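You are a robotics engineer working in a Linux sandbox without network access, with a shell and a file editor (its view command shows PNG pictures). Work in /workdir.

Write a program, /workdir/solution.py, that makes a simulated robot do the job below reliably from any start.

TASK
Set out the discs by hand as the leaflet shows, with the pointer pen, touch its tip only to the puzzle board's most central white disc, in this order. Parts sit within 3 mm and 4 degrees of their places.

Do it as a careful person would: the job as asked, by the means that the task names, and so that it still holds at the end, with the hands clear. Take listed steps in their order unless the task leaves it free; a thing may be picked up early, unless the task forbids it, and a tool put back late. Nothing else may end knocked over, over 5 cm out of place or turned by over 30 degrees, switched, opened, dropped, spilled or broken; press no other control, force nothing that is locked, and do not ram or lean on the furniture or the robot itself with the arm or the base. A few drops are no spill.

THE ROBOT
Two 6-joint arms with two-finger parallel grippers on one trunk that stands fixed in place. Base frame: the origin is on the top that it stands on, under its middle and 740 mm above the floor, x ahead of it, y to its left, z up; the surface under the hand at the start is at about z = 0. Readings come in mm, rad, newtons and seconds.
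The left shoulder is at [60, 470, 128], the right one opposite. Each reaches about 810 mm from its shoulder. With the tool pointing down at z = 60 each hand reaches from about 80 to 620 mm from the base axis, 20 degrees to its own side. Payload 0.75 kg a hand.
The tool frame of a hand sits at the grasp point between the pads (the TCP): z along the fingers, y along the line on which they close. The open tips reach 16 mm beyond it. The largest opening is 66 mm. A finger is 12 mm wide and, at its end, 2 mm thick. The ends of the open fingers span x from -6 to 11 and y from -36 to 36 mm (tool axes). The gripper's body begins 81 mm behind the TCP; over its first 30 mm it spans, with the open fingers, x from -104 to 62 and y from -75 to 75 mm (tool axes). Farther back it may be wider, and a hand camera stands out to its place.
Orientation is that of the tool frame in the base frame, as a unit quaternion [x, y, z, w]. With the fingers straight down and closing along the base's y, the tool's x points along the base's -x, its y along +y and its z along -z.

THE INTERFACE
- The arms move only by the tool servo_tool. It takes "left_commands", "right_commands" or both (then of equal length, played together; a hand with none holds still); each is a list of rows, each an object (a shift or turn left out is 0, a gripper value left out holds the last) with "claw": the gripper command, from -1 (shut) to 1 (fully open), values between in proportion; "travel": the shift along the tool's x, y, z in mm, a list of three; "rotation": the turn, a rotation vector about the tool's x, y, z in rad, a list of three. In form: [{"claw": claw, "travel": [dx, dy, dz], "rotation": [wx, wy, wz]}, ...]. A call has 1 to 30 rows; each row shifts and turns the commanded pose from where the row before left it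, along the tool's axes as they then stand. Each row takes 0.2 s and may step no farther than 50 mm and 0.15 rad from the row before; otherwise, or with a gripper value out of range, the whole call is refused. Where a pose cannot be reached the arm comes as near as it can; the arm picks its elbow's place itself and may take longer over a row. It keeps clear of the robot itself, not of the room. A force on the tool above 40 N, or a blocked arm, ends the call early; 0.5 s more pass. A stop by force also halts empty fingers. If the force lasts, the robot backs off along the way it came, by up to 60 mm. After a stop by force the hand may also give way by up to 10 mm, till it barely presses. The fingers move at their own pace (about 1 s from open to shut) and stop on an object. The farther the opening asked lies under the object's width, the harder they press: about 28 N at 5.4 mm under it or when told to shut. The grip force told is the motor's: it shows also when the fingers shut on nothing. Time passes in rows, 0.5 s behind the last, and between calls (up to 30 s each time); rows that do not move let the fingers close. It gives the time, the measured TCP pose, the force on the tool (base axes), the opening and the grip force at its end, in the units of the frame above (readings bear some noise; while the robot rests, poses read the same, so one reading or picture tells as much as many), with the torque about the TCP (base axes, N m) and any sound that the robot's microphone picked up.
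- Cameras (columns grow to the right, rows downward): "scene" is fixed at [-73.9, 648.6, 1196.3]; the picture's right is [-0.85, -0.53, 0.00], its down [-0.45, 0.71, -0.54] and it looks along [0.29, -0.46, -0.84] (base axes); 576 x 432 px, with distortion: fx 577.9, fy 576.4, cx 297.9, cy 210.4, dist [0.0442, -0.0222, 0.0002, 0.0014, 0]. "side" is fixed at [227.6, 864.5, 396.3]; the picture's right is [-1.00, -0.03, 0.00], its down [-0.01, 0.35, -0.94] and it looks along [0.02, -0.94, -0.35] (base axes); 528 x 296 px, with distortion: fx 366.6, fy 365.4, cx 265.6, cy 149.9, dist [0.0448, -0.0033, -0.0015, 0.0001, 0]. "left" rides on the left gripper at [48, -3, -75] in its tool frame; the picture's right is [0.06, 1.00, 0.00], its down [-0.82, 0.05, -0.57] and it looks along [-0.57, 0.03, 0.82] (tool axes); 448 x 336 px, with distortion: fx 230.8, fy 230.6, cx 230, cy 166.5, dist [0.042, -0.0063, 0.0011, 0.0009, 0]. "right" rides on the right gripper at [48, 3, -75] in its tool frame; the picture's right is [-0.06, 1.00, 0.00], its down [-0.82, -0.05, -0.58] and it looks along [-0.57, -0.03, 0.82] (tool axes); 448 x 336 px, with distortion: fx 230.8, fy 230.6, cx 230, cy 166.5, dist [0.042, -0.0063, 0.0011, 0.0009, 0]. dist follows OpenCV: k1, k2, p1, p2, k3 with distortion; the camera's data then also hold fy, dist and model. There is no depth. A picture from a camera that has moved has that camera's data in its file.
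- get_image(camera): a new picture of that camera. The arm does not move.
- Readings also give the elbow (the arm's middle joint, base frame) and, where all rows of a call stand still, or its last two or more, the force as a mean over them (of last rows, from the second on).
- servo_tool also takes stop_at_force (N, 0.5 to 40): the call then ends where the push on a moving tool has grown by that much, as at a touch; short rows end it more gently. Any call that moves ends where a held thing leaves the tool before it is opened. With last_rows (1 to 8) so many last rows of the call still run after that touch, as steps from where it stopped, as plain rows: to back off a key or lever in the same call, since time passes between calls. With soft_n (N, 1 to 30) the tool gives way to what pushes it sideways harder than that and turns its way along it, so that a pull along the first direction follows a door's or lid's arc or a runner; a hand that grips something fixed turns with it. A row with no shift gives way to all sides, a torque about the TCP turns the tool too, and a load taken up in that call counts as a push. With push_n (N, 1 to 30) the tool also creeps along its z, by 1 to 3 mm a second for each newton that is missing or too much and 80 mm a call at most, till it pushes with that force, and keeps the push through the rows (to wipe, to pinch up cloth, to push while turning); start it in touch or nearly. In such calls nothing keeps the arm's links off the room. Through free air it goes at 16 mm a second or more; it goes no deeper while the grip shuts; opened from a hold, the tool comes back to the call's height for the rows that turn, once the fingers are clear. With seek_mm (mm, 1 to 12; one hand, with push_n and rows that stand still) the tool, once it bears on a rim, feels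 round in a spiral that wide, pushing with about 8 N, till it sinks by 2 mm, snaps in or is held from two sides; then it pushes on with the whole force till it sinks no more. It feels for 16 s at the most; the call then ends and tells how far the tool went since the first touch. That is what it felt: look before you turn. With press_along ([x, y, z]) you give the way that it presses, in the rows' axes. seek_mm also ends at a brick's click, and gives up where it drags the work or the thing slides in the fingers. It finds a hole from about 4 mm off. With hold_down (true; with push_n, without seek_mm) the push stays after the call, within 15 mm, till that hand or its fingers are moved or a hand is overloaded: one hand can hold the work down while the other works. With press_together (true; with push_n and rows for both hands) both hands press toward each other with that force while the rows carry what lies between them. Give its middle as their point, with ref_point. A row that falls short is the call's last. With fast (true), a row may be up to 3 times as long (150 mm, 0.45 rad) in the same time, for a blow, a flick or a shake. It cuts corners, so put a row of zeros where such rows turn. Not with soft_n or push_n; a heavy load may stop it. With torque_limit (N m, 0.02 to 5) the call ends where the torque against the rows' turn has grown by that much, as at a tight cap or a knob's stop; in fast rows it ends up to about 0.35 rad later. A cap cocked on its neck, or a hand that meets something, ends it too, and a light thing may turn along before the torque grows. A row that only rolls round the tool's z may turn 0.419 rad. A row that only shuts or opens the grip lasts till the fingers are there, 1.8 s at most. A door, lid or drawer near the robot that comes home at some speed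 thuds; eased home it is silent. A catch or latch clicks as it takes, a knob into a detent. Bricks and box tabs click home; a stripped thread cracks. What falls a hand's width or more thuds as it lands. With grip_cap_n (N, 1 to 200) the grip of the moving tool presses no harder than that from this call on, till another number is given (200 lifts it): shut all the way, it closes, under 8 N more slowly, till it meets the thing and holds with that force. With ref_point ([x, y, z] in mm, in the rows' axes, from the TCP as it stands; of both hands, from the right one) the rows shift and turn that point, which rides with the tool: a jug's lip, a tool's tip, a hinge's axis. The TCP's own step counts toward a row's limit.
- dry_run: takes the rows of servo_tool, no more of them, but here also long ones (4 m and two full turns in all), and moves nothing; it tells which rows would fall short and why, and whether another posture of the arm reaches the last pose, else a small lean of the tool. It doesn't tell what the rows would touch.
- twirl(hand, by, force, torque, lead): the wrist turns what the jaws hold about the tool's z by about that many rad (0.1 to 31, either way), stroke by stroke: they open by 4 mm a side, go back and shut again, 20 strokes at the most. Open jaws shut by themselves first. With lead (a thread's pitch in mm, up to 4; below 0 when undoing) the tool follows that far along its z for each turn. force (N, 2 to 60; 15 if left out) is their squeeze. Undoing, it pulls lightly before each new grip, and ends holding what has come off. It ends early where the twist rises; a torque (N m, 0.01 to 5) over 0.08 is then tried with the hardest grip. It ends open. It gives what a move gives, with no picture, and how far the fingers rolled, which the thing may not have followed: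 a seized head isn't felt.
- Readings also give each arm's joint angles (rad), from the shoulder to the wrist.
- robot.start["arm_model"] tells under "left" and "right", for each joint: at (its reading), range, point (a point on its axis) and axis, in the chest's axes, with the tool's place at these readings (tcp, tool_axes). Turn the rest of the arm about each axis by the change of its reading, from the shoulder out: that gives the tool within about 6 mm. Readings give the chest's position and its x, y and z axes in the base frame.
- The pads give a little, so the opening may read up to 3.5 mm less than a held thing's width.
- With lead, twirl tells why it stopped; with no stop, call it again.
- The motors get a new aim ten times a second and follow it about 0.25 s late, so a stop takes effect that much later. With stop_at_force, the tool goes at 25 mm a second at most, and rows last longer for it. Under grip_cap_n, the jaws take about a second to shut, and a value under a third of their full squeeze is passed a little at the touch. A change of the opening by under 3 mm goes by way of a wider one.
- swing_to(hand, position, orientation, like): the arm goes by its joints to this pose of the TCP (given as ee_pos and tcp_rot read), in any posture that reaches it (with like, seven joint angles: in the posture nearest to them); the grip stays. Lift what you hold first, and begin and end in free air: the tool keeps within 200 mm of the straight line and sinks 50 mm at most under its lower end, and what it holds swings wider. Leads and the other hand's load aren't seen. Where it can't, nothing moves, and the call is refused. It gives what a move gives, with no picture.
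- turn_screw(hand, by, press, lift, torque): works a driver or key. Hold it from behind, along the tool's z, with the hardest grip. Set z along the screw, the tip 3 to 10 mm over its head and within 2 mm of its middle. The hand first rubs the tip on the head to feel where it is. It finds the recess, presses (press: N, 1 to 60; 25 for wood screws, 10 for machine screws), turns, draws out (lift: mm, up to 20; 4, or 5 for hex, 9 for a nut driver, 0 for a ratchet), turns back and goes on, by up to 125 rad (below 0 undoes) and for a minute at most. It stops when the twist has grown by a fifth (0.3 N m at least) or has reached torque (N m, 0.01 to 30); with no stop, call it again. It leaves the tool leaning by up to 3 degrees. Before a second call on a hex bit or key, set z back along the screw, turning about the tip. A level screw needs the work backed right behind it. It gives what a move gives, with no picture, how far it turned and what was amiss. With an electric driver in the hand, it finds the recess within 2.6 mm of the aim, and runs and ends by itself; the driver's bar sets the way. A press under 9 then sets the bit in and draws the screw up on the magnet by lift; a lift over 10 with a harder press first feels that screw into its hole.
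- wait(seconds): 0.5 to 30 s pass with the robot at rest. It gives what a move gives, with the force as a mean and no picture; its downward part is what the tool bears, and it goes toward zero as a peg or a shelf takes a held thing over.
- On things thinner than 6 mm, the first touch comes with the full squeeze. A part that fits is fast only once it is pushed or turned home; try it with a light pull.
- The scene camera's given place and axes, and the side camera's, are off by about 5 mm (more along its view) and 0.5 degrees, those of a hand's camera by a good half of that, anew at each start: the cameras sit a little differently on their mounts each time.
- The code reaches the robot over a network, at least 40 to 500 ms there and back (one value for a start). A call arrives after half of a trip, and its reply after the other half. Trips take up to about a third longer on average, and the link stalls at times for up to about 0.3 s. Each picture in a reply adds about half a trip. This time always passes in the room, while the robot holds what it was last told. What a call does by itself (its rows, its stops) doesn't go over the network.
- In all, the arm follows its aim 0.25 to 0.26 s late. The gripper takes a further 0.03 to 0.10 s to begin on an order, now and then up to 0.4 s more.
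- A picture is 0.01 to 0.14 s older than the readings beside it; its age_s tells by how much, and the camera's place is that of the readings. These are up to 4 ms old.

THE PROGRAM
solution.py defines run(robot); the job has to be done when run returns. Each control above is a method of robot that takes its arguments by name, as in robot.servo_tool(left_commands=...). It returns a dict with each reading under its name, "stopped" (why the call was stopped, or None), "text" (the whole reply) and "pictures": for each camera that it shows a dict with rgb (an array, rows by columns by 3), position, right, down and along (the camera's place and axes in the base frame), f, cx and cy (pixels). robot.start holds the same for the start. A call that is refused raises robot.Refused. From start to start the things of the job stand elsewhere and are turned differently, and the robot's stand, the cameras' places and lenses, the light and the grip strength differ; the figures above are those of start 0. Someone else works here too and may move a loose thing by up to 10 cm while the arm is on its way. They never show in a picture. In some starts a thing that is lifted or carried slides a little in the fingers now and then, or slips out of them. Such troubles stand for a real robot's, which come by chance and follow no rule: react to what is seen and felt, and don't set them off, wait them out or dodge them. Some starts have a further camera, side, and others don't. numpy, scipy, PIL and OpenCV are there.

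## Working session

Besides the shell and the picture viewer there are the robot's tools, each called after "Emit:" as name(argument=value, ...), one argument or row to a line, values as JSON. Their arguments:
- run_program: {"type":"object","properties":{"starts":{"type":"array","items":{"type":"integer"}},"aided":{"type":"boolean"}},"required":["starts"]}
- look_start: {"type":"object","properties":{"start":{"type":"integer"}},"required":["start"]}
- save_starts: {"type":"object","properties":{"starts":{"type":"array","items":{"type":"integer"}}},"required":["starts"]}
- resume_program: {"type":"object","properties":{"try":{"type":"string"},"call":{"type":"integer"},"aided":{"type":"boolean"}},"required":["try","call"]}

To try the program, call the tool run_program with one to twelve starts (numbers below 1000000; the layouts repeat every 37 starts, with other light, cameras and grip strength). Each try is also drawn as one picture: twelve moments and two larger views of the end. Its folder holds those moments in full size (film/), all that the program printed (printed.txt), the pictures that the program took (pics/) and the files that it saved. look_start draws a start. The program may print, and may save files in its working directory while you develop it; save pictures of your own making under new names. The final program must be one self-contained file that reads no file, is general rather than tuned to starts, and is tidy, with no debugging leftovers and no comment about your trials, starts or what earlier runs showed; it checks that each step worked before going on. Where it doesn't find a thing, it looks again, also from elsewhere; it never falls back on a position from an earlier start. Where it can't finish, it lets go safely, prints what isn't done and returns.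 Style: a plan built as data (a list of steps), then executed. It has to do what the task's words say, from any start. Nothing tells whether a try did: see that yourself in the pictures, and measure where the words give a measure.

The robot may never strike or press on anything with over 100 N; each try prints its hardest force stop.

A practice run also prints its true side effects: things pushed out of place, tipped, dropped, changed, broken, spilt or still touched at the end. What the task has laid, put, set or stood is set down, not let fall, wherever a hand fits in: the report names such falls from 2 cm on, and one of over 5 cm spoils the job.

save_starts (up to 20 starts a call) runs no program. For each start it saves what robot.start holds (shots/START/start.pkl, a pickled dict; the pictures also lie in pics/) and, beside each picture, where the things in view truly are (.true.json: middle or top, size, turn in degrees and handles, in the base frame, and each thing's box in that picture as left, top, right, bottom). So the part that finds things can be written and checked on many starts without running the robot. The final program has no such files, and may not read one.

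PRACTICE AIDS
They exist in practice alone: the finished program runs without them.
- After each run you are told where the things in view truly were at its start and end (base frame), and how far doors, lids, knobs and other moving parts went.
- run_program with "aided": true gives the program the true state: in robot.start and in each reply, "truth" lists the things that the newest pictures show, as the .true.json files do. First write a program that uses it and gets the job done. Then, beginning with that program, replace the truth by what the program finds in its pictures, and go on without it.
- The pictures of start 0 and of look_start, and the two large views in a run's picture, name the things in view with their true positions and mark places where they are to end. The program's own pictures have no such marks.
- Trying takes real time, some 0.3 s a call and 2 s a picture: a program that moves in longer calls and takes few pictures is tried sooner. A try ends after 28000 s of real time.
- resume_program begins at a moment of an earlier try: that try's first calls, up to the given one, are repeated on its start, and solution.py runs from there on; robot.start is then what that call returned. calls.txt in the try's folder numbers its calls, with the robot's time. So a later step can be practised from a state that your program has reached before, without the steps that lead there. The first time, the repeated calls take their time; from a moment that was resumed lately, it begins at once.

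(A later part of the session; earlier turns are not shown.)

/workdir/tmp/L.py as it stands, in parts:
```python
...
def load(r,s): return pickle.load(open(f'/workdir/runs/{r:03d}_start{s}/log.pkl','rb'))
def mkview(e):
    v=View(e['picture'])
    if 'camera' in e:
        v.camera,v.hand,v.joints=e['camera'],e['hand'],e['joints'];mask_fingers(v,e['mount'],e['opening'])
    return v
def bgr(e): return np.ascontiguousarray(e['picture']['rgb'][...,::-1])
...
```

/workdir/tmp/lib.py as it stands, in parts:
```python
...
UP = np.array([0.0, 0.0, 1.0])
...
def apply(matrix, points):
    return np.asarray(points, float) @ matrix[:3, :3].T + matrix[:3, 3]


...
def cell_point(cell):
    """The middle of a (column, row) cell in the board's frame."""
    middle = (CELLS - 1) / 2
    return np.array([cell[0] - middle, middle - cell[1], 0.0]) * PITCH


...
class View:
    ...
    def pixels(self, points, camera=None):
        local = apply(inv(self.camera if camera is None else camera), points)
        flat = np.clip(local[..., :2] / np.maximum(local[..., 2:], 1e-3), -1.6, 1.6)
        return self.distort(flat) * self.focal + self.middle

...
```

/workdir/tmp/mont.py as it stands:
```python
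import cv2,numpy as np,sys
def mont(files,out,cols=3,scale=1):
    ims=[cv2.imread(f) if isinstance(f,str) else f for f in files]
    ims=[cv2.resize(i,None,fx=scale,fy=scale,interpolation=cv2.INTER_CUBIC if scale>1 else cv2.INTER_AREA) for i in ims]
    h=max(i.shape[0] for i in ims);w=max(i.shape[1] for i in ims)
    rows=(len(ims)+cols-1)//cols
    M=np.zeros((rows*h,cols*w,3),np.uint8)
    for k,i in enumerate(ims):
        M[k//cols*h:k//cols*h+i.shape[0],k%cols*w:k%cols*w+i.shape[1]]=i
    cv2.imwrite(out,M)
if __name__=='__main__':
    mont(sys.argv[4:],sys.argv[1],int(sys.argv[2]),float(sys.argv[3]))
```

Emit:
run_program(
  starts=[1004,1005,1010,1011,1014,1020,1022,1030],
)

```text
start 1004: the program ran to its end; ended at 836 s after 534 calls; force stops 0; side effects: none; picture: runs/015_start1004/film.png
truly, at the start (base frame, mm): puzzle board middle [393.0, 27.0, 9.0], turned -92.0 degrees; puzzle disc middle [267.0, -235.0, 7.0], turned -112.0 degrees; puzzle disc middle [193.0, 266.0, 7.0], turned 158.0 degrees; puzzle disc middle [440.0, 361.0, 7.0], turned -91.0 degrees; puzzle disc middle [112.0, -160.0, 7.0], turned 167.0 degrees; puzzle disc middle [353.0, 257.0, 7.0], turned 155.0 degrees; puzzle disc middle [456.0, -206.0, 7.0], turned 51.0 degrees; puzzle disc middle [183.0, 414.0, 7.0], turned -148.0 degrees; pointer pen middle [475.0, -302.0, 76.0], turned -69.0 degrees; pen block middle [475.0, -297.0, 29.0], turned -69.0 degrees; leaflet middle [718.0, -15.0, 133.0], turned -89.0 degrees
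truly, at the end (base frame, mm): puzzle board middle [393.0, 27.0, 9.0], turned -92.0 degrees; puzzle disc middle [421.0, 53.0, 19.0], turned 64.0 degrees; puzzle disc middle [365.0, 1.0, 19.0], turned 158.0 degrees; puzzle disc middle [476.0, 105.0, 19.0], turned -117.0 degrees; puzzle disc middle [363.0, -54.0, 19.0], turned 140.0 degrees; puzzle disc middle [474.0, 52.0, 19.0], turned 145.0 degrees; puzzle disc middle [418.0, -2.0, 19.0], turned 132.0 degrees; puzzle disc middle [366.0, 55.0, 19.0], turned -130.0 degrees; pointer pen middle [469.0, -304.0, 76.0], turned -69.0 degrees; pen block middle [465.0, -301.0, 29.0], turned -71.0 degrees
Trying to set a white disc on c3: the right hand has not yet seated the disc.
Trying to put the pen back: the right hand has met something.
Trying to put the pen back: the right hand has met something.
Trying to put the pen back: the right hand has met something.
Trying to put the pen back: the right hand has met something.
Trying to put the pen back: the right hand has met something.
Done.
calls 534 cpu 28

start 1005: the program ran to its end; ended at 631 s after 436 calls; force stops 0; side effects: none; picture: runs/015_start1005/film.png
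truly, at the start (base frame, mm): puzzle board middle [343.0, 70.0, 9.0], turned -88.0 degrees; puzzle disc middle [178.0, -183.0, 7.0], turned -87.0 degrees; puzzle disc middle [104.0, 181.0, 7.0], turned -61.0 degrees; puzzle disc middle [401.0, 416.0, 7.0], turned -109.0 degrees; puzzle disc middle [28.0, -115.0, 7.0], turned -92.0 degrees; puzzle disc middle [384.0, 311.0, 7.0], turned 153.0 degrees; puzzle disc middle [274.0, -174.0, 7.0], turned -139.0 degrees; puzzle disc middle [260.0, 339.0, 7.0], turned -45.0 degrees; pointer pen middle [380.0, -266.0, 76.0], turned -116.0 degrees; pen block middle [384.0, -262.0, 29.0], turned -116.0 degrees; leaflet middle [651.0, 35.0, 133.0], turned -88.0 degrees
truly, at the end (base frame, mm): puzzle board middle [343.0, 70.0, 9.0], turned -88.0 degrees; puzzle disc middle [368.0, 97.0, 19.0], turned 71.0 degrees; puzzle disc middle [314.0, 96.0, 19.0], turned -16.0 degrees; puzzle disc middle [421.0, 153.0, 19.0], turned -142.0 degrees; puzzle disc middle [316.0, 41.0, 19.0], turned -124.0 degrees; puzzle disc middle [424.0, 99.0, 19.0], turned 129.0 degrees; puzzle disc middle [319.0, -13.0, 19.0], turned -132.0 degrees; puzzle disc middle [370.0, 44.0, 19.0], turned -65.0 degrees; pointer pen middle [384.0, -265.0, 76.0], turned -117.0 degrees; pen block middle [380.0, -265.0, 29.0], turned -116.0 degrees
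Trying to set a white disc on c3: the right hand has met something.
Done.
calls 436 cpu 28

start 1010: the program ran to its end; ended at 572 s after 452 calls; force stops 0; side effects: none; picture: runs/015_start1010/film.png
truly, at the start (base frame, mm): puzzle board middle [366.0, 23.0, 9.0], turned -90.0 degrees; puzzle disc middle [292.0, -211.0, 7.0], turned -84.0 degrees; puzzle disc middle [244.0, 275.0, 7.0], turned 34.0 degrees; puzzle disc middle [314.0, 263.0, 7.0], turned -101.0 degrees; puzzle disc middle [196.0, -350.0, 7.0], turned 84.0 degrees; puzzle disc middle [382.0, 340.0, 7.0], turned 55.0 degrees; puzzle disc middle [492.0, -232.0, 7.0], turned -143.0 degrees; puzzle disc middle [184.0, 432.0, 7.0], turned 160.0 degrees; pointer pen middle [406.0, -352.0, 76.0], turned -91.0 degrees; pen block middle [408.0, -347.0, 29.0], turned -91.0 degrees; leaflet middle [692.0, -40.0, 133.0], turned -88.0 degrees
truly, at the end (base frame, mm): puzzle board middle [366.0, 23.0, 9.0], turned -90.0 degrees; puzzle disc middle [393.0, 49.0, 19.0], turned 134.0 degrees; puzzle disc middle [340.0, -4.0, 19.0], turned 36.0 degrees; puzzle disc middle [447.0, 103.0, 19.0], turned -106.0 degrees; puzzle disc middle [339.0, -59.0, 19.0], turned 99.0 degrees; puzzle disc middle [446.0, 50.0, 19.0], turned 28.0 degrees; puzzle disc middle [392.0, -5.0, 19.0], turned -117.0 degrees; puzzle disc middle [339.0, 50.0, 19.0], turned -179.0 degrees; pointer pen middle [408.0, -347.0, 76.0], turned -92.0 degrees; pen block middle [404.0, -348.0, 29.0], turned -92.0 degrees
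Trying to set a black disc on c4: the left hand was stopped (out of reach).
Trying to set a black disc on c4: the left hand was stopped (out of reach).
Trying to set a black disc on c4: the left hand was stopped (out of reach).
Trying to set a black disc on e4: the disc is no longer where it lay.
Trying to put the pen back: the right hand has met something.
Done.
calls 452 cpu 30

start 1011: the program ran to its end; ended at 902 s after 656 calls; force stops 0; side effects: none; picture: runs/015_start1011/film.png
truly, at the start (base frame, mm): puzzle board middle [347.0, -76.0, 9.0], turned -90.0 degrees; puzzle disc middle [254.0, -317.0, 7.0], turned -60.0 degrees; puzzle disc middle [186.0, 151.0, 7.0], turned -86.0 degrees; puzzle disc middle [436.0, 227.0, 7.0], turned -95.0 degrees; puzzle disc middle [339.0, -421.0, 7.0], turned -9.0 degrees; puzzle disc middle [451.0, 149.0, 7.0], turned -162.0 degrees; puzzle disc middle [385.0, -313.0, 7.0], turned 89.0 degrees; puzzle disc middle [223.0, 316.0, 7.0], turned 19.0 degrees; pointer pen middle [457.0, -320.0, 76.0], turned -84.0 degrees; pen block middle [458.0, -315.0, 29.0], turned -84.0 degrees
truly, at the end (base frame, mm): puzzle board middle [347.0, -76.0, 9.0], turned -90.0 degrees; puzzle disc middle [374.0, -51.0, 19.0], turned -45.0 degrees; puzzle disc middle [319.0, -103.0, 19.0], turned 35.0 degrees; puzzle disc middle [428.0, 3.0, 19.0], turned 150.0 degrees; puzzle disc middle [320.0, -158.0, 19.0], turned 32.0 degrees; puzzle disc middle [428.0, -49.0, 19.0], turned 93.0 degrees; puzzle disc middle [374.0, -105.0, 19.0], turned -7.0 degrees; puzzle disc middle [321.0, -48.0, 19.0], turned 14.0 degrees; pointer pen middle [457.0, -319.0, 76.0], turned -85.0 degrees; pen block middle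 [454.0, -316.0, 29.0], turned -85.0 degrees
Trying to set a white disc on b2: the left hand has met something.
Trying to set a white disc on b2: the left hand has not yet seated the disc.
Trying to set a white disc on b2: the left hand has not yet seated the disc.
Trying to set a white disc on b2: the left hand has not yet seated the disc.
Trying to set a black disc on d3: the disc is no longer where it lay.
Trying to set a black disc on d3: the disc is no longer where it lay.
Trying to set a black disc on d4: the left hand has not yet seated the disc.
Trying to put the pen back: the right hand has met something.
Done.
calls 656 cpu 34

start 1014: the program ran to its end; ended at 603 s after 403 calls; force stops 0; side effects: none; picture: runs/015_start1014/film.png
truly, at the start (base frame, mm): puzzle board middle [285.0, 9.0, 9.0], turned -92.0 degrees; puzzle disc middle [84.0, -238.0, 7.0], turned -62.0 degrees; puzzle disc middle [152.0, 295.0, 7.0], turned -78.0 degrees; puzzle disc middle [296.0, 349.0, 7.0], turned -121.0 degrees; puzzle disc middle [74.0, -335.0, 7.0], turned -84.0 degrees; puzzle disc middle [290.0, 259.0, 7.0], turned -95.0 degrees; puzzle disc middle [317.0, -277.0, 7.0], turned -29.0 degrees; puzzle disc middle [64.0, 313.0, 7.0], turned -71.0 degrees; pointer pen middle [289.0, -379.0, 76.0], turned -66.0 degrees; pen block middle [288.0, -374.0, 29.0], turned -66.0 degrees; leaflet middle [617.0, -122.0, 133.0], turned -89.0 degrees
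truly, at the end (base frame, mm): puzzle board middle [285.0, 9.0, 9.0], turned -92.0 degrees; puzzle disc middle [314.0, 34.0, 19.0], turned -83.0 degrees; puzzle disc middle [259.0, 37.0, 19.0], turned -66.0 degrees; puzzle disc middle [368.0, 87.0, 19.0], turned -149.0 degrees; puzzle disc middle [255.0, -72.0, 19.0], turned -105.0 degrees; puzzle disc middle [367.0, 34.0, 19.0], turned 178.0 degrees; puzzle disc middle [311.0, -20.0, 19.0], turned -6.0 degrees; puzzle disc middle [258.0, -18.0, 19.0], turned -34.0 degrees; pointer pen middle [290.0, -374.0, 76.0], turned -65.0 degrees; pen block middle [288.0, -376.0, 29.0], turned -65.0 degrees
Done.
calls 403 cpu 26

start 1020: the program ran to its end; ended at 736 s after 495 calls; force stops 0; side effects: none; picture: runs/015_start1020/film.png
truly, at the start (base frame, mm): puzzle board middle [355.0, 107.0, 9.0], turned -91.0 degrees; puzzle disc middle [136.0, -135.0, 7.0], turned -101.0 degrees; puzzle disc middle [61.0, 216.0, 7.0], turned -90.0 degrees; puzzle disc middle [370.0, 400.0, 7.0], turned -65.0 degrees; puzzle disc middle [173.0, -369.0, 7.0], turned -20.0 degrees; puzzle disc middle [296.0, 342.0, 7.0], turned -89.0 degrees; puzzle disc middle [206.0, -166.0, 7.0], turned -150.0 degrees; puzzle disc middle [196.0, 402.0, 7.0], turned 29.0 degrees; pointer pen middle [464.0, -234.0, 76.0], turned -63.0 degrees; pen block middle [463.0, -229.0, 29.0], turned -63.0 degrees; leaflet middle [667.0, 33.0, 133.0], turned -91.0 degrees
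truly, at the end (base frame, mm): puzzle board middle [354.0, 107.0, 9.0], turned -91.0 degrees; puzzle disc middle [382.0, 133.0, 19.0], turned -64.0 degrees; puzzle disc middle [328.0, 80.0, 19.0], turned -42.0 degrees; puzzle disc middle [435.0, 187.0, 19.0], turned -85.0 degrees; puzzle disc middle [381.0, 80.0, 19.0], turned -168.0 degrees; puzzle disc middle [437.0, 133.0, 19.0], turned -102.0 degrees; puzzle disc middle [327.0, 26.0, 19.0], turned -152.0 degrees; puzzle disc middle [327.0, 135.0, 19.0], turned 19.0 degrees; pointer pen middle [461.0, -234.0, 76.0], turned -63.0 degrees; pen block middle [460.0, -230.0, 29.0], turned -63.0 degrees
Trying to set a black disc on c4: the left hand was stopped (out of reach).
Trying to set a black disc on c4: the left hand was stopped (out of reach).
Trying to set a black disc on d3: the disc is no longer where it lay.
Trying to set a black disc on d3: the disc is no longer where it lay.
Trying to set a black disc on d3: the disc is no longer where it lay.
Trying to set a black disc on d3: the disc is no longer where it lay.
Trying to set a black disc on d3: the disc is no longer where it lay.
Done.
calls 495 cpu 33

start 1022: the program ran to its end; ended at 603 s after 478 calls; force stops 0; side effects: none; picture: runs/015_start1022/film.png
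truly, at the start (base frame, mm): puzzle board middle [359.0, 33.0, 9.0], turned -82.0 degrees; puzzle disc middle [275.0, -224.0, 7.0], turned -94.0 degrees; puzzle disc middle [234.0, 325.0, 7.0], turned 178.0 degrees; puzzle disc middle [406.0, 380.0, 7.0], turned -76.0 degrees; puzzle disc middle [453.0, -361.0, 7.0], turned -21.0 degrees; puzzle disc middle [397.0, 297.0, 7.0], turned -151.0 degrees; puzzle disc middle [340.0, -239.0, 7.0], turned -116.0 degrees; puzzle disc middle [387.0, 483.0, 7.0], turned 179.0 degrees; pointer pen middle [434.0, -285.0, 76.0], turned -62.0 degrees; pen block middle [433.0, -279.0, 29.0], turned -62.0 degrees; leaflet middle [698.0, 29.0, 133.0], turned -85.0 degrees
truly, at the end (base frame, mm): puzzle board middle [359.0, 33.0, 9.0], turned -82.0 degrees; puzzle disc middle [381.0, 63.0, 19.0], turned 96.0 degrees; puzzle disc middle [328.0, 56.0, 19.0], turned 176.0 degrees; puzzle disc middle [428.0, 124.0, 19.0], turned -43.0 degrees; puzzle disc middle [335.0, 2.0, 19.0], turned 69.0 degrees; puzzle disc middle [388.0, 11.0, 19.0], turned -178.0 degrees; puzzle disc middle [342.0, -51.0, 19.0], turned -84.0 degrees; puzzle disc middle [435.0, 70.0, 19.0], turned -126.0 degrees; pointer pen middle [437.0, -283.0, 76.0], turned -62.0 degrees; pen block middle [432.0, -280.0, 29.0], turned -62.0 degrees
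Trying to set a white disc on b2: the left hand has not yet seated the disc.
Done.
calls 478 cpu 28

start 1030: the program ran to its end; ended at 637 s after 432 calls; force stops 0; side effects: none; picture: runs/015_start1030/film.png
truly, at the start (base frame, mm): puzzle board middle [396.0, -50.0, 9.0], turned -176.0 degrees; puzzle disc middle [213.0, -340.0, 7.0], turned -105.0 degrees; puzzle disc middle [237.0, 184.0, 7.0], turned -76.0 degrees; puzzle disc middle [469.0, 308.0, 7.0], turned -110.0 degrees; puzzle disc middle [254.0, -465.0, 7.0], turned 120.0 degrees; puzzle disc middle [406.0, 202.0, 7.0], turned 168.0 degrees; puzzle disc middle [395.0, -304.0, 7.0], turned -168.0 degrees; puzzle disc middle [333.0, 298.0, 7.0], turned 11.0 degrees; pointer pen middle [425.0, -386.0, 76.0], turned -75.0 degrees; pen block middle [426.0, -381.0, 29.0], turned -75.0 degrees
truly, at the end (base frame, mm): puzzle board middle [396.0, -50.0, 9.0], turned -176.0 degrees; puzzle disc middle [481.0, -126.0, 19.0], turned -106.0 degrees; puzzle disc middle [314.0, -27.0, 19.0], turned -64.0 degrees; puzzle disc middle [426.0, -75.0, 21.0], turned 20.0 degrees; puzzle disc middle [371.0, -79.0, 19.0], turned 172.0 degrees; puzzle disc middle [422.0, -20.0, 19.0], turned 154.0 degrees; puzzle disc middle [427.0, -130.0, 19.0], turned 164.0 degrees; puzzle disc middle [366.0, -24.0, 19.0], turned 2.0 degrees; pointer pen middle [429.0, -384.0, 76.0], turned -75.0 degrees; pen block middle [424.0, -381.0, 29.0], turned -75.0 degrees
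Done.
calls 432 cpu 26
```

```bash
cd /workdir && cat tmp/n.sh && cat tmp/L.py && tmp/n.sh 15 1030 | cut -c1-900
```

```text
#!/bin/bash
# usage: n.sh run start [grep]
f=$(ls -d /workdir/runs/0$1_start$2)/notes.txt
grep -E "${3:-.}" $f | sed 's/ | / /g; s/ d \[/ [/g; s/-0\.0/0/g; s/\b0\.0/0/g'
import pickle,time,json,glob,sys
exec(open('/workdir/tmp/lib.py').read())
exec(open('/workdir/tmp/mont.py').read().split("if __name__")[0])
np.set_printoptions(precision=1,suppress=True,linewidth=200)
def dg(v): return np.r_[v[:3],np.degrees(v[3:])]
def load(r,s): return pickle.load(open(f'/workdir/runs/{r:03d}_start{s}/log.pkl','rb'))
def mkview(e):
    v=View(e['picture'])
    if 'camera' in e:
        v.camera,v.hand,v.joints=e['camera'],e['hand'],e['joints'];mask_fingers(v,e['mount'],e['opening'])
    return v
def bgr(e): return np.ascontiguousarray(e['picture']['rgb'][...,::-1])
def truth(s):
    T={}
    for f in glob.glob(f'/workdir/shots/{s%37}/pics/*.true.json'):
        for t in json.load(open(f))['things']: T[(t['name'],tuple(t['centre']))]=t
    return list(T.values())
def true_board(s):
    b=[t for t in truth(s) if t['name']=='puzzle board'][0]
    return shift(*b['centre'][:2],18)@turn('z',b['yaw']*DEG)
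block None 00 block None 0.83 block [-0.1 0.2] 0.98 
b2 right 04 [0 0 0] -1 539 see [0.2 -0.4 0.4] 0.96 [-0.7 0.1 -0.8] [-0.1 -0.1 0.2] grip 38.40 board None held [0.3 -0.2 0.9 0.1 -0.2] 1.00 [-0.5 -0.3 -0.7] level [-0.8 0.2 -3.6] seat [0.9 0.7 0.3 -0.2 0.6] 
c3 left 4.01 [28.0 0 165.0] 1 656 see [-0.2 0.1 0.4] 1.00 [-0.8 -1.2 0.1] [-0.2 -0.1 0] grip 38.60 board [0.1 0 -0.3 -0.1 0 0.1] held [0.1 0 1.3 0 0.7] 1.03 [-1.5 -0.9 -1.3] [0.7 -0.2 -0.2] level [1.6 -2.0 -1.3] seat [0 0 0 0 0] block [-0.3 -0.4] 0.91 
c2 right 0.79 [10.0 45.0 0] -1 496 see [0.6 0.3 0.4] 0.88 [0.1 0.4 1.0] [0.3 0.1 -0.3] grip 38.40 board [-0.2 -0.2 0.1 0.1 0 -0.1] held [0.5 -0.3 0.3 -0.1 -1.8] 0.97 [0.3 0.1 -0.1] level [-0.6 -0.2 -4.5] seat [0.6 0.7 0 -0.1 0.2] 
c4 left 1.97 [-10.0 0 0] -1 610 see [0.7 0.1 0.5] 1.00 [-0.2 -1.6 0.8] [0.6 0.1 0.7] grip 38.40 board [0.3 0.2 -0.1 0 0 0] held [-0.6 0 0.8 -0.4 0] 0.85 [0.1 -1.0 0.3] level [-0.9 0.6 -3.8] seat [-0.8 -0.9 0 0.6 0.4] block [0.2 0.4] 0.85 
d3 right 04 [0 0 0] -1 495 see [0.4 0.2 0.4] 0.98 [-0.1 -0.7 -0.7] [-0.8 0.1 0] grip 38.40 board [0 0 0 0 0 0] held [0 -0.1 0.3 0.1 -0.2] 1.00 [-0.4 1.5 1.0] [0.8 -0.4 -1.3] level [-0.5 -0.4 -4.2] seat [-0.4 0.8 0 -0.2 0] 
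d4 left 0.63 [-10.0 0 15.0] -1 583 see [1.0 0.1 0.4] 0.98 [-1.4 -0.7 0] [0 0.8 -0.4] grip 38.40 board [-0.1 0.2 -0.3 0 0 0] held [-1.2 0.1 1.4 0 -0.3] 0.91 [-0.7 0 -0.5] level [-2.5 -0.2 -2.9] seat [0.8 -0.7 0 0.4 0.1] 
e4 left 0.59 [-10.0 0 15.0] -1 560 see [1.1 -0.3 0.4] 0.94 [-0.6 -1.7 2.0] [0 0 -0.2] grip 38.40 board [0.2 -0.1 0.2 0 0 0] held [-1.7 0 1.4 -0.2 1.0] 1.00 [0.2 -1.3 1.0] [0.9 -0.2 -0.4] level [-1.7 0.8 -2.7] seat [-0.7 -0.8 0 0.8 0] 
check seat [1.5 0.9 2.4 0.5 -2.7] seat [0.6 0.7 0.1 1.2 -0.8] seat [-2.6 -0.4 4.8 1.0 4.5] seat [-0.6 -0.6 0.7 0.2 0.5] seat [-0.2 0.5 1.8 -4.4 0.8] seat [1.5 0 3.0 0.1 -2.1] seat [-3.4 -1.0 2.8 0.5 6.5] seat [-0.7 -0.9 0.9 0.8 -0.2] 
pen block [0.1 0.1] 0.89 pen [-2.8 -4.4 0 2.6 -1.0 0.7] 0.83 [0.2 -0.6 1.0] [0.4 0.3 0.7] grip 12.00 
point board [0 0.1 -0.2 0 0.1 0] held [-3.1 0.2 -8.5 1.1 -3.5] 0.85 slant 12.00 [-0.6 0.7 -2.4] [10.5 0.5] [9.6 -1.1] [8.2 -0.7] [5.3 0.1] [4.7 -0.7] [2.3 0] [-0.2 0.4] [-3.2 -0.9] [-4.8 -0.9] [-6.0 -0.8] [-7.1 4.9] touch -7.11 
back board [-0.1 -0.3 0.1 0 0 0] held [-0.6 0 0 -0.1 0.5] 0.79 block [-0.9 -0.1] 0.87 [1.1 0 -0.4] [0 -0.5 0.8] [8.4 -0.7] [5.8 -0.2] [2.8 -0.5] [-0.1 -0.1] [-1.5 6.6] floor -1.49 block [-0.2 -0.1] 0.90 pen [7.1 -0.6 0.6 0 6.2 1.4] 0.79
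```

```bash
cd /workdir && cat src/b_disc.py src/d_kin.py
```

```text
# ---------------------------------------------------------------- seeing the loose things

class Disc:
    """A loose disc: its upper colour, and the pose of its middle with z toward that colour."""

    def __init__(self, colour, pose):
        self.colour, self.pose, self.at = colour, pose, pose[:3, 3]


def disc_outline(eye):
    """Points and tangents of the outline of a disc's upper half, anticlockwise for the eye.

    The rounded rim makes it a little smaller and lower than the disc.
    """
    radial = ring(48)
    side_shows = (radial @ eye > DISC_RADIUS)[:, None]
    return radial * (DISC_RADIUS - 0.27) + UP * np.where(side_shows, 0.4, DISC_HEIGHT / 2 - 0.5), np.cross(UP, radial)


def box_outline(middle, half, eye):
    """Points and tangents of a box's outline, anticlockwise for the eye."""
    faces = np.r_[np.eye(3), -np.eye(3)]
    front = faces @ (eye - middle) > np.abs(faces) @ half
    points, tangents = [], []
    for shown, hidden in itertools.product(faces[front], faces[~front]):
        along = np.cross(shown, hidden)
        if along.any():
            count = int(4 + norm(np.cross(along * half, unit(eye - middle))) / 3)
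            points.extend((shown + hidden + np.linspace(-0.8, 0.8, count)[:, None] * along) * half)
            tangents.extend([along] * count)
    return middle + np.array(points), np.array(tangents)


def warmth(rgb):
    """Higher on the pen's block than on the table, in shade and in light that bleaches them."""
    red, green, blue = np.moveaxis(np.log(rgb + 40) - 0.37 * np.log(262 - rgb), -1, 0)
    return np.clip(45 * (red - green) + 55 * (red - blue), 0, None)


# A shape shows in one channel, which rises (1) or falls (-1) outward across its outline.
Shape = namedtuple("Shape", "outline channel outward gamma")
DISCS = {"white": Shape(disc_outline, lambda rgb: rgb.min(-1), -1, 1.0),
         "black": Shape(disc_outline, lambda rgb: rgb.max(-1), 1, 2.2)}
BLOCK = Shape(partial(box_outline, np.zeros(3), BLOCK_HALF), warmth, -1, 1.0)
PEN = Shape(partial(box_outline, UP * (PEN_END - PEN_HALF[2]), PEN_HALF), lambda rgb: rgb.min(-1), -1, 1.0)


def soften(gaps, scale):
    """Residuals under which outliers count little."""
    return np.sign(gaps) * scale * np.sqrt(np.log1p((gaps / scale) ** 2))


def fit_shape(views, shape, guess, spread, spans=(5.0, 2.5, 1.2)):
    """Fits a thing's pose to its outline; gives it with the share of the outline that agrees.

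    The spread tells how far the guess may be off: three shifts and three turns in its own frame.
    """
    images = [shape.channel(view.rgb) for view in views]
    change = np.zeros(6)
    for span in spans:
        pose, edges, shown = guess @ twist(change * spread), [], 0
        for view, image in zip(views, images):
            points, tangents = shape.outline(apply(inv(pose), view.camera[:3, 3]))
            pixels = view.pixels(apply(pose, points))
            along = unit(view.pixels(apply(pose, points + tangents)) - pixels)
            normals = np.c_[-along[:, 1], along[:, 0]]
            reach = max(2, round(span * view.focal[0] / norm(view.camera[:3, 3] - pose[:3, 3])))
            found, ratio = find_edges(view, image, pixels, shape.outward * normals, reach, shape.gamma)
            edges.append((view, points[ratio > 0.1], found[ratio > 0.1], normals[ratio > 0.1]))
            shown += np.isfinite(view.sample(image, pixels + 2 * normals)).sum()

        def misfit(vector):
            moved = guess @ twist(vector * spread)
            gaps = [((view.pixels(apply(moved, points)) - found) * normals).sum(1)
                    for view, points, found, normals in edges]
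            return np.r_[soften(np.concatenate(gaps), 0.3 * span), vector]

        fit = least_squares(misfit, change, ftol=1e-4)
        change = fit.x
    agreeing = (np.abs(fit.fun[:-6]) < soften(1.0, 0.3 * spans[-1])).sum()
    return guess @ twist(change * spread), agreeing / max(shown, 26)


def best_fit(views, shape, guesses, spread):
    """The best of the fits from several guesses; the first one wins where it is nearly as good."""
    first, *others = (fit_shape(views, shape, guess, spread) for guess in guesses)
    best = max(others, key=lambda fit: fit[1])
    return best if best[1] > first[1] + 0.1 else first


def shows(view, point, radius):
    """Whether a view shows most of a level circle, and steeply enough to measure it."""
    rim = view.sample(view.rgb[..., 0], view.pixels(point + ring(12) * radius))
    return np.isfinite(rim).mean() > 0.7 and unit(view.camera[:3, 3] - point)[2] > np.cos(50 * DEG)


def spot_discs(view):
    """Rough discs for the round, untinted blobs of a disc's size."""
    step = 2.5
    ground = patch((*view.camera[:2, 3], DISC_HEIGHT), 1.1 * view.camera[2, 3], step)
    colours = view.colours(view.pixels(ground))
    tinted = ndimage.uniform_filter(1.0 * (np.ptp(colours, axis=-1) > 0.3 * colours.max(-1) + 8), 9)
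    for colour, least in (("white", 0.1), ("black", 0.25)):
        level = -DISCS[colour].outward * np.log(DISCS[colour].channel(colours) + 12)
        level = np.pad(level, 14, constant_values=np.nan)

        def around(radius):
            moves = (-ring(24)[:, :2] * radius / step).round().astype(int)
            return np.array([np.roll(level, move, (0, 1))[14:-14, 14:-14] for move in moves])

        inside = np.sort(np.nan_to_num(np.minimum(around(14), around(6)), nan=-9), 0)[4]
        contrast = inside - np.fmin(around(25), around(29))
        score = np.sort(np.nan_to_num(contrast, nan=-1), 0)[8] * (tinted < 0.4)
        labels, count = ndimage.label(score > least)
        for blob in (labels == label for label in range(1, count + 1)):
            if blob.sum() >= 4:
                yield Disc(colour, shift(*np.average(ground[blob], 0, score[blob])[:2], DISC_HEIGHT / 2))


def spot_blocks(views):
    """Rough poses, up to quarter turns, of the few places that look most like the pen's block."""
    step = 3.0
    ground = lattice(np.arange(-60, 700, step), np.arange(-620, 620, step), [0])[:, :, 0]
    evidence = np.zeros(ground.shape[:2], np.float32)
    for view in views:
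        image = warmth(view.rgb)
        top, foot = (view.sample(image, view.pixels(ground + UP * height)) for height in (BLOCK_TOP, 5))
        table = max(np.quantile(image[view.free], 0.8), 25)
        evidence += np.nan_to_num(np.clip(np.minimum(top, foot) / table - 1.05, 0, 0.2))
    yaws, scores = np.arange(-45, 45, 5) * DEG, []
    for yaw in yaws:
        reach = np.abs(apply(turn("z", -yaw), patch((0, 0, 0), 60, step))).max(-1) / BLOCK_HALF[0]
        inside, outside = (reach > 0.4) & (reach < 1), (reach >= 1) & (reach < 1.4)
        scores.append(cv2.filter2D(evidence, -1, inside / inside.sum() - outside / outside.sum()))
    scores = np.array(scores)
    for _ in range(3):
        if scores.max() > 0.05:
            which, *place = peak(scores)
            point = ground[tuple(place)]
            yield shift(*point[:2], BLOCK_HALF[2]) @ turn("z", yaws[which])
            scores *= norm(ground - point, axis=-1) > 15


# ---------------------------------------------------------------- the arms

class Linkage:
    """An arm's kinematics: waist, shoulder, elbow (0 when straight) and a spherical wrist."""

    def __init__(self, model, chest):
        shoulder, elbow, wrist = (np.array(model["point"][k]) for k in (1, 3, 5))
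        self.shoulder = shoulder + chest
        self.upper, self.fore, self.hand = norm(elbow - shoulder), norm(wrist - elbow), norm(model["tcp"] - wrist)
        crook = model["at"][3] - np.arccos(unit(elbow - shoulder) @ unit(wrist - elbow))
        self.limits = np.delete(model["range"], 2, 0) + np.array([0, crook, -crook, 0, 0, 0])[:, None]
        self.limits[[2, 4], 0] = 0.2

    def frames(self, joints):
        """The poses of the elbow, the wrist and the fingertips."""
        elbow = shift(*self.shoulder) @ turn("z", joints[0]) @ turn("y", joints[1]) @ shift(0, 0, self.upper)
        wrist = elbow @ turn("y", joints[2]) @ shift(0, 0, self.fore)
        tool = wrist @ turn("z", joints[3]) @ turn("y", joints[4]) @ turn("z", joints[5]) @ shift(0, 0, self.hand)
        return elbow, wrist, tool @ shift(*FINGERTIPS)

    def joints(self, tips):
        """The elbow-up joint angles for a pose of the fingertips; stretched if it is too far."""
        wrist = apply(tips, -np.array(FINGERTIPS) - (0, 0, self.hand)) - self.shoulder
        bend = (wrist @ wrist - self.upper ** 2 - self.fore ** 2) / (2 * self.upper * self.fore)
        waist, elbow = bearing(wrist), np.arccos(np.clip(bend, -1, 1))
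        shoulder = (np.arctan2(norm(wrist[:2]), wrist[2])
                    - np.arctan2(self.fore * np.sin(elbow), self.upper + self.fore * np.cos(elbow)))
        rest = (turn("z", waist) @ turn("y", shoulder + elbow)).T @ tips
        return np.array([waist, shoulder, elbow, np.arctan2(rest[1, 2], rest[0, 2]),
                         np.arccos(np.clip(rest[2, 2], -1, 1)), np.arctan2(rest[2, 1], -rest[2, 0])])

    def margin(self, joints):
        return min((joints - self.limits[:, 0]).min(), (self.limits[:, 1] - joints).min())
```

```bash
cd /workdir && ls runs/015_start1030 runs/015_start1030/film && cat tmp/mont.py | head -30 && python3 - <<'E'
exec(open('tmp/L.py').read())
d=load(15,1030)
for i,e in enumerate(d['log']):
    if e['kind']=='look': print(i,e['n'],e['arm'],e['by'],e['camera'][:3,3])
E
```

```text
runs/015_start1030:
calls.txt
film
film.png
log.pkl
notes.txt
pics
printed.txt
solution.py

runs/015_start1030/film:
00_0s.png
01_21s.png
02_56s.png
03_79s.png
04_123s.png
05_153s.png
06_214s.png
07_264s.png
08_370s.png
09_460s.png
10_599s.png
11_637s.png
import cv2,numpy as np,sys
def mont(files,out,cols=3,scale=1):
    ims=[cv2.imread(f) if isinstance(f,str) else f for f in files]
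    ims=[cv2.resize(i,None,fx=scale,fy=scale,interpolation=cv2.INTER_CUBIC if scale>1 else cv2.INTER_AREA) for i in ims]
    h=max(i.shape[0] for i in ims);w=max(i.shape[1] for i in ims)
    rows=(len(ims)+cols-1)//cols
    M=np.zeros((rows*h,cols*w,3),np.uint8)
    for k,i in enumerate(ims):
        M[k//cols*h:k//cols*h+i.shape[0],k%cols*w:k%cols*w+i.shape[1]]=i
    cv2.imwrite(out,M)
if __name__=='__main__':
    mont(sys.argv[4:],sys.argv[1],int(sys.argv[2]),float(sys.argv[3]))
4 6 left calibrate/look_from [238.4 189.7 328.5]
6 9 left calibrate/look_from [284.4  55.9 291.6]
8 12 left calibrate/look_from [285.4 -19.6 194.5]
10 15 left calibrate/look_from [308.4  82.  159.1]
12 18 left calibrate/look_from [429.   65.5 187.2]
14 21 left calibrate/look_from [413.5 -71.6 188.3]
16 24 left calibrate/look_from [345.3  59.9 221.6]
18 27 left calibrate/look_from [225.8 111.4 295.5]
20 30 left survey/<genexpr>/look_from [134.8 189.6 321.9]
22 33 left survey/<genexpr>/look_from [269.2 225.3 324.7]
24 36 left survey/<genexpr>/look_from [376.  313.9 328.7]
26 39 left survey/<genexpr>/look_from [385.5 451.5 326.3]
28 42 left survey/<genexpr>/look_from [252.2 440.1 330.3]
30 45 left survey/<genexpr>/look_from [164.2 323.1 328.8]
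32 48 left survey/<genexpr>/look_from [ 24.6 280.6 323.8]
35 52 right calibrate/look_from [ 207.8 -258.1  330.2]
37 55 right calibrate/look_from [ 288.6 -110.9  289.9]
39 58 right calibrate/look_from [286.8 -55.3 193.3]
41 61 right calibrate/look_from [ 289.7 -158.5  163.9]
43 64 right calibrate/look_from [ 409.3 -162.9  191.4]
45 67 right calibrate/look_from [417.9 -26.7 187.4]
47 70 right calibrate/look_from [364.4 -97.9 231.5]
49 73 right calibrate/look_from [ 210.6 -180.3  296.7]
51 76 right survey/<genexpr>/look_from [ 126.2 -172.9  324.8]
53 79 right survey/<genexpr>/look_from [ 261.4 -209.   326.4]
55 82 right survey/<genexpr>/look_from [ 373.4 -296.4  326.8]
57 85 right survey/<genexpr>/look_from [ 384.6 -435.2  326.1]
59 88 right survey/<genexpr>/look_from [ 247.5 -422.6  328.2]
61 91 right survey/<genexpr>/look_from [ 157.3 -307.6  329.2]
63 94 right survey/<genexpr>/look_from [  16.3 -270.9  325. ]
65 97 right set_disc/review/<genexpr>/look_from [ 191.2 -342.2  301.6]
67 100 right set_disc/review/<genexpr>/look_from [ 388.5 -380.8  298.4]
69 103 right set_disc/pick [ 166.8 -363.7  133.5]
77 113 right set_disc/place/look_over_board [ 423.5 -159.9  133.9]
79 116 right place/look_over_board/find_board_again/<genexpr>/look_from [ 365.  -248.3  275.9]
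81 119 right place/look_over_board/find_board_again/<genexpr>/look_from [ 316.3 -191.1  276.7]
83 122 right place/look_over_board/find_board_again/<genexpr>/look_from [ 257.7 -145.   276.8]
85 125 right place/look_over_board/find_board_again/<genexpr>/look_from [ 189.4 -112.5  278.6]
87 128 right set_disc/place/look_over_board [ 424.6 -160.1  134.9]
98 140 right set_disc/look_from [ 463.6 -190.9  146.9]
100 143 right set_disc/look_from [ 401.4 -110.2  145.6]
103 147 left set_disc/review/<genexpr>/look_from [452.9 309.1 300.5]
105 150 left set_disc/pick [466.8 304.2 142.1]
113 160 left set_disc/place/look_over_board [412.4 -58.  146. ]
128 176 left set_disc/look_from [468.6 -51.3 154.1]
130 179 left set_disc/look_from [371.5 -83.5 145.8]
133 184 right set_disc/review/<genexpr>/look_from [ 374.6 -300.1  300.2]
135 187 right set_disc/pick [ 371.2 -327.8  139.2]
143 197 right set_disc/place/look_over_board [ 382.8 -154.7  144.3]
154 209 right set_disc/look_from [ 429.5 -182.6  156. ]
156 212 right set_disc/look_from [ 359.3 -108.4  150.2]
159 216 left set_disc/review/<genexpr>/look_from [388.4 207.7 299.5]
161 219 left set_disc/pick [354.1 238.2 120.2]
169 229 left set_disc/place/look_over_board [370.6  38.9 119.1]
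180 241 left set_disc/look_from [335.1   3.  128.2]
182 244 left set_disc/look_from [416.3  61.6 129.4]
185 248 right set_disc/review/<genexpr>/look_from [ 229.8 -456.7  301.9]
187 251 right set_disc/review/<genexpr>/look_from [ 388.8 -379.3  297.5]
189 254 right set_disc/pick [ 197.5 -455.7  133.5]
197 264 right set_disc/place/look_over_board [ 321.8 -119.   135.4]
212 280 right set_disc/look_from [ 366.9 -145.8  146.3]
214 283 right set_disc/look_from [290.3 -80.9 148.5]
217 287 left set_disc/review/<genexpr>/look_from [318.  303.2 299.3]
219 290 left set_disc/pick [277.3 331.2 121.3]
227 300 left set_disc/place/look_over_board [309.3  26.4 119. ]
238 312 left set_disc/look_from [279.8 -16.7 130.3]
240 315 left set_disc/look_from [350.2  56.4 128. ]
242 318 left set_disc/review/<genexpr>/look_from [222.  197.3 298.1]
244 321 left set_disc/pick [199.9 238.3 121. ]
252 331 left set_disc/place/look_over_board [257.6  29.7 118.2]
267 347 left set_disc/look_from [225.9 -10.7 128.5]
269 350 left set_disc/look_from [300.3  54.3 129. ]
272 354 right check_discs/<genexpr>/look_from [ 401.  -157.1  238.2]
274 357 right check_discs/<genexpr>/look_from [ 352.2 -105.8  238. ]
276 360 right check_discs/<genexpr>/look_from [294.2 -64.  233.3]
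279 364 left check_discs/<genexpr>/look_from [251.5  46.3 235.4]
281 367 left check_discs/<genexpr>/look_from [306.5  74.5 238.4]
283 370 left check_discs/<genexpr>/look_from [355.3 108.  237.5]
286 374 right pen_holder/take_pen/look_at_block/look_from [ 369.  -385.2  261.4]
297 388 right point_at/measure_pen/look_over_board [ 277.7 -169.   258.3]
316 408 right return_pen/measure_pen/look_over_board [ 281.5 -158.7  259.8]
318 411 right return_pen/look_at_block/look_from [ 378.7 -382.2  288.9]
336 431 right return_pen/look_at_block/look_from [ 376.6 -382.7  261.9]
```

View /workdir/runs/015_start1030/film.png

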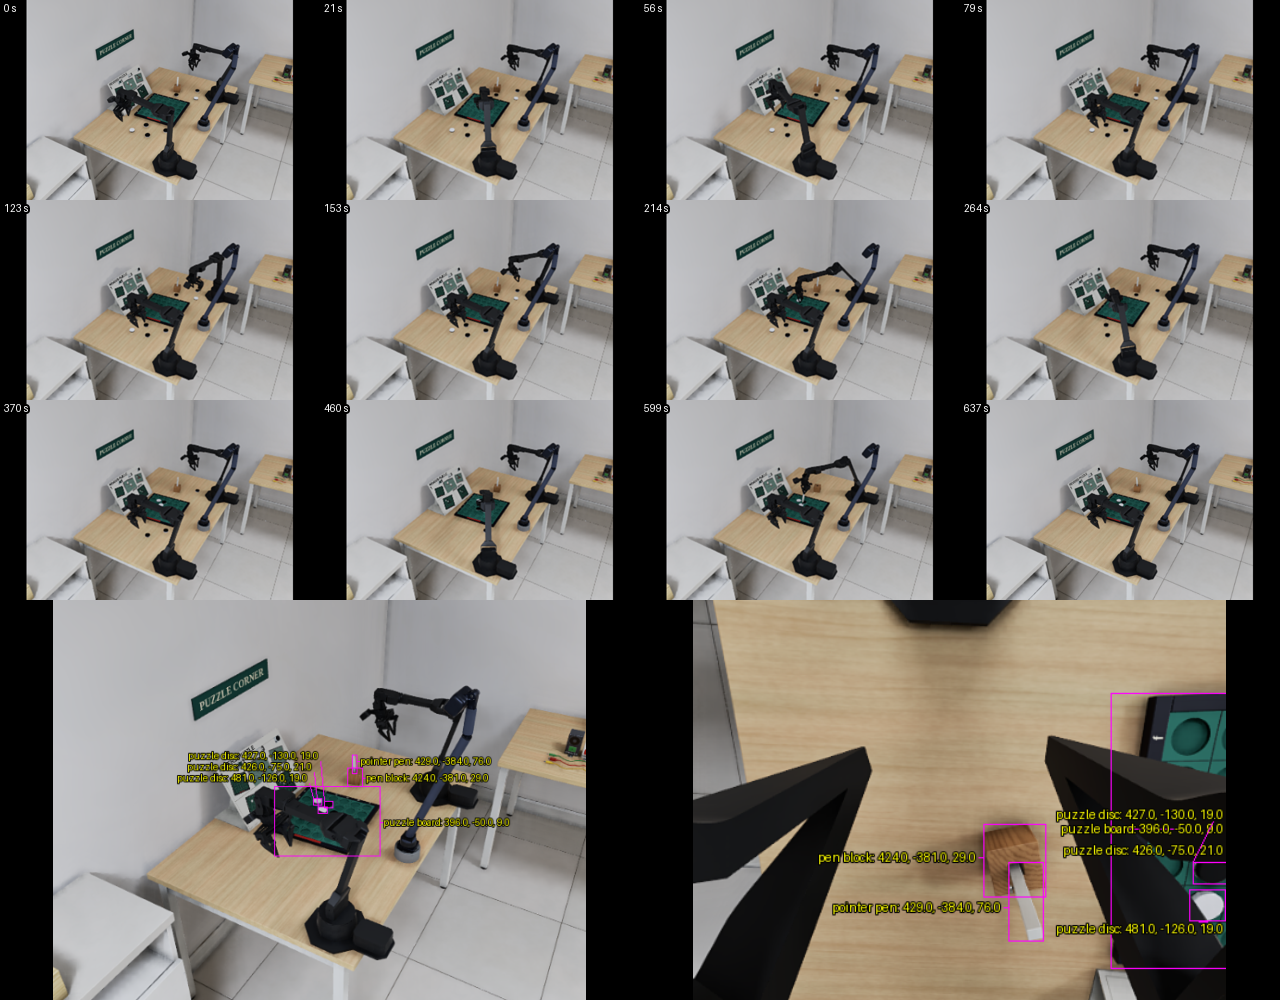

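```bash
cd /workdir && python3 - <<'E'
exec(open('tmp/L.py').read())
d=load(15,1030)
L=d['log']
ims=[bgr(L[i]) for i in (113,128,130)]
def crop(e,cell,r=45,s=150):
    v=mkview(e); p=apply(e['board'],cell_point(cell)+UP*4)
    c=v.pixels(p[None])[0]; k=r*v.focal[0]/norm(v.camera[:3,3]-p)
    M=np.array([[s/k,0,s-c[0]*s/k],[0,s/k,s-c[1]*s/k]])
    return cv2.warpAffine(bgr(e),M,(2*s,2*s),flags=cv2.INTER_CUBIC)
mont(ims,'tmp/a.png',3)
mont([crop(L[i],(2,2)) for i in (154,156,180,182,212,214,279,281,283,297,316,274)],'tmp/b.png',4)
E
```

```text
(no output)
```

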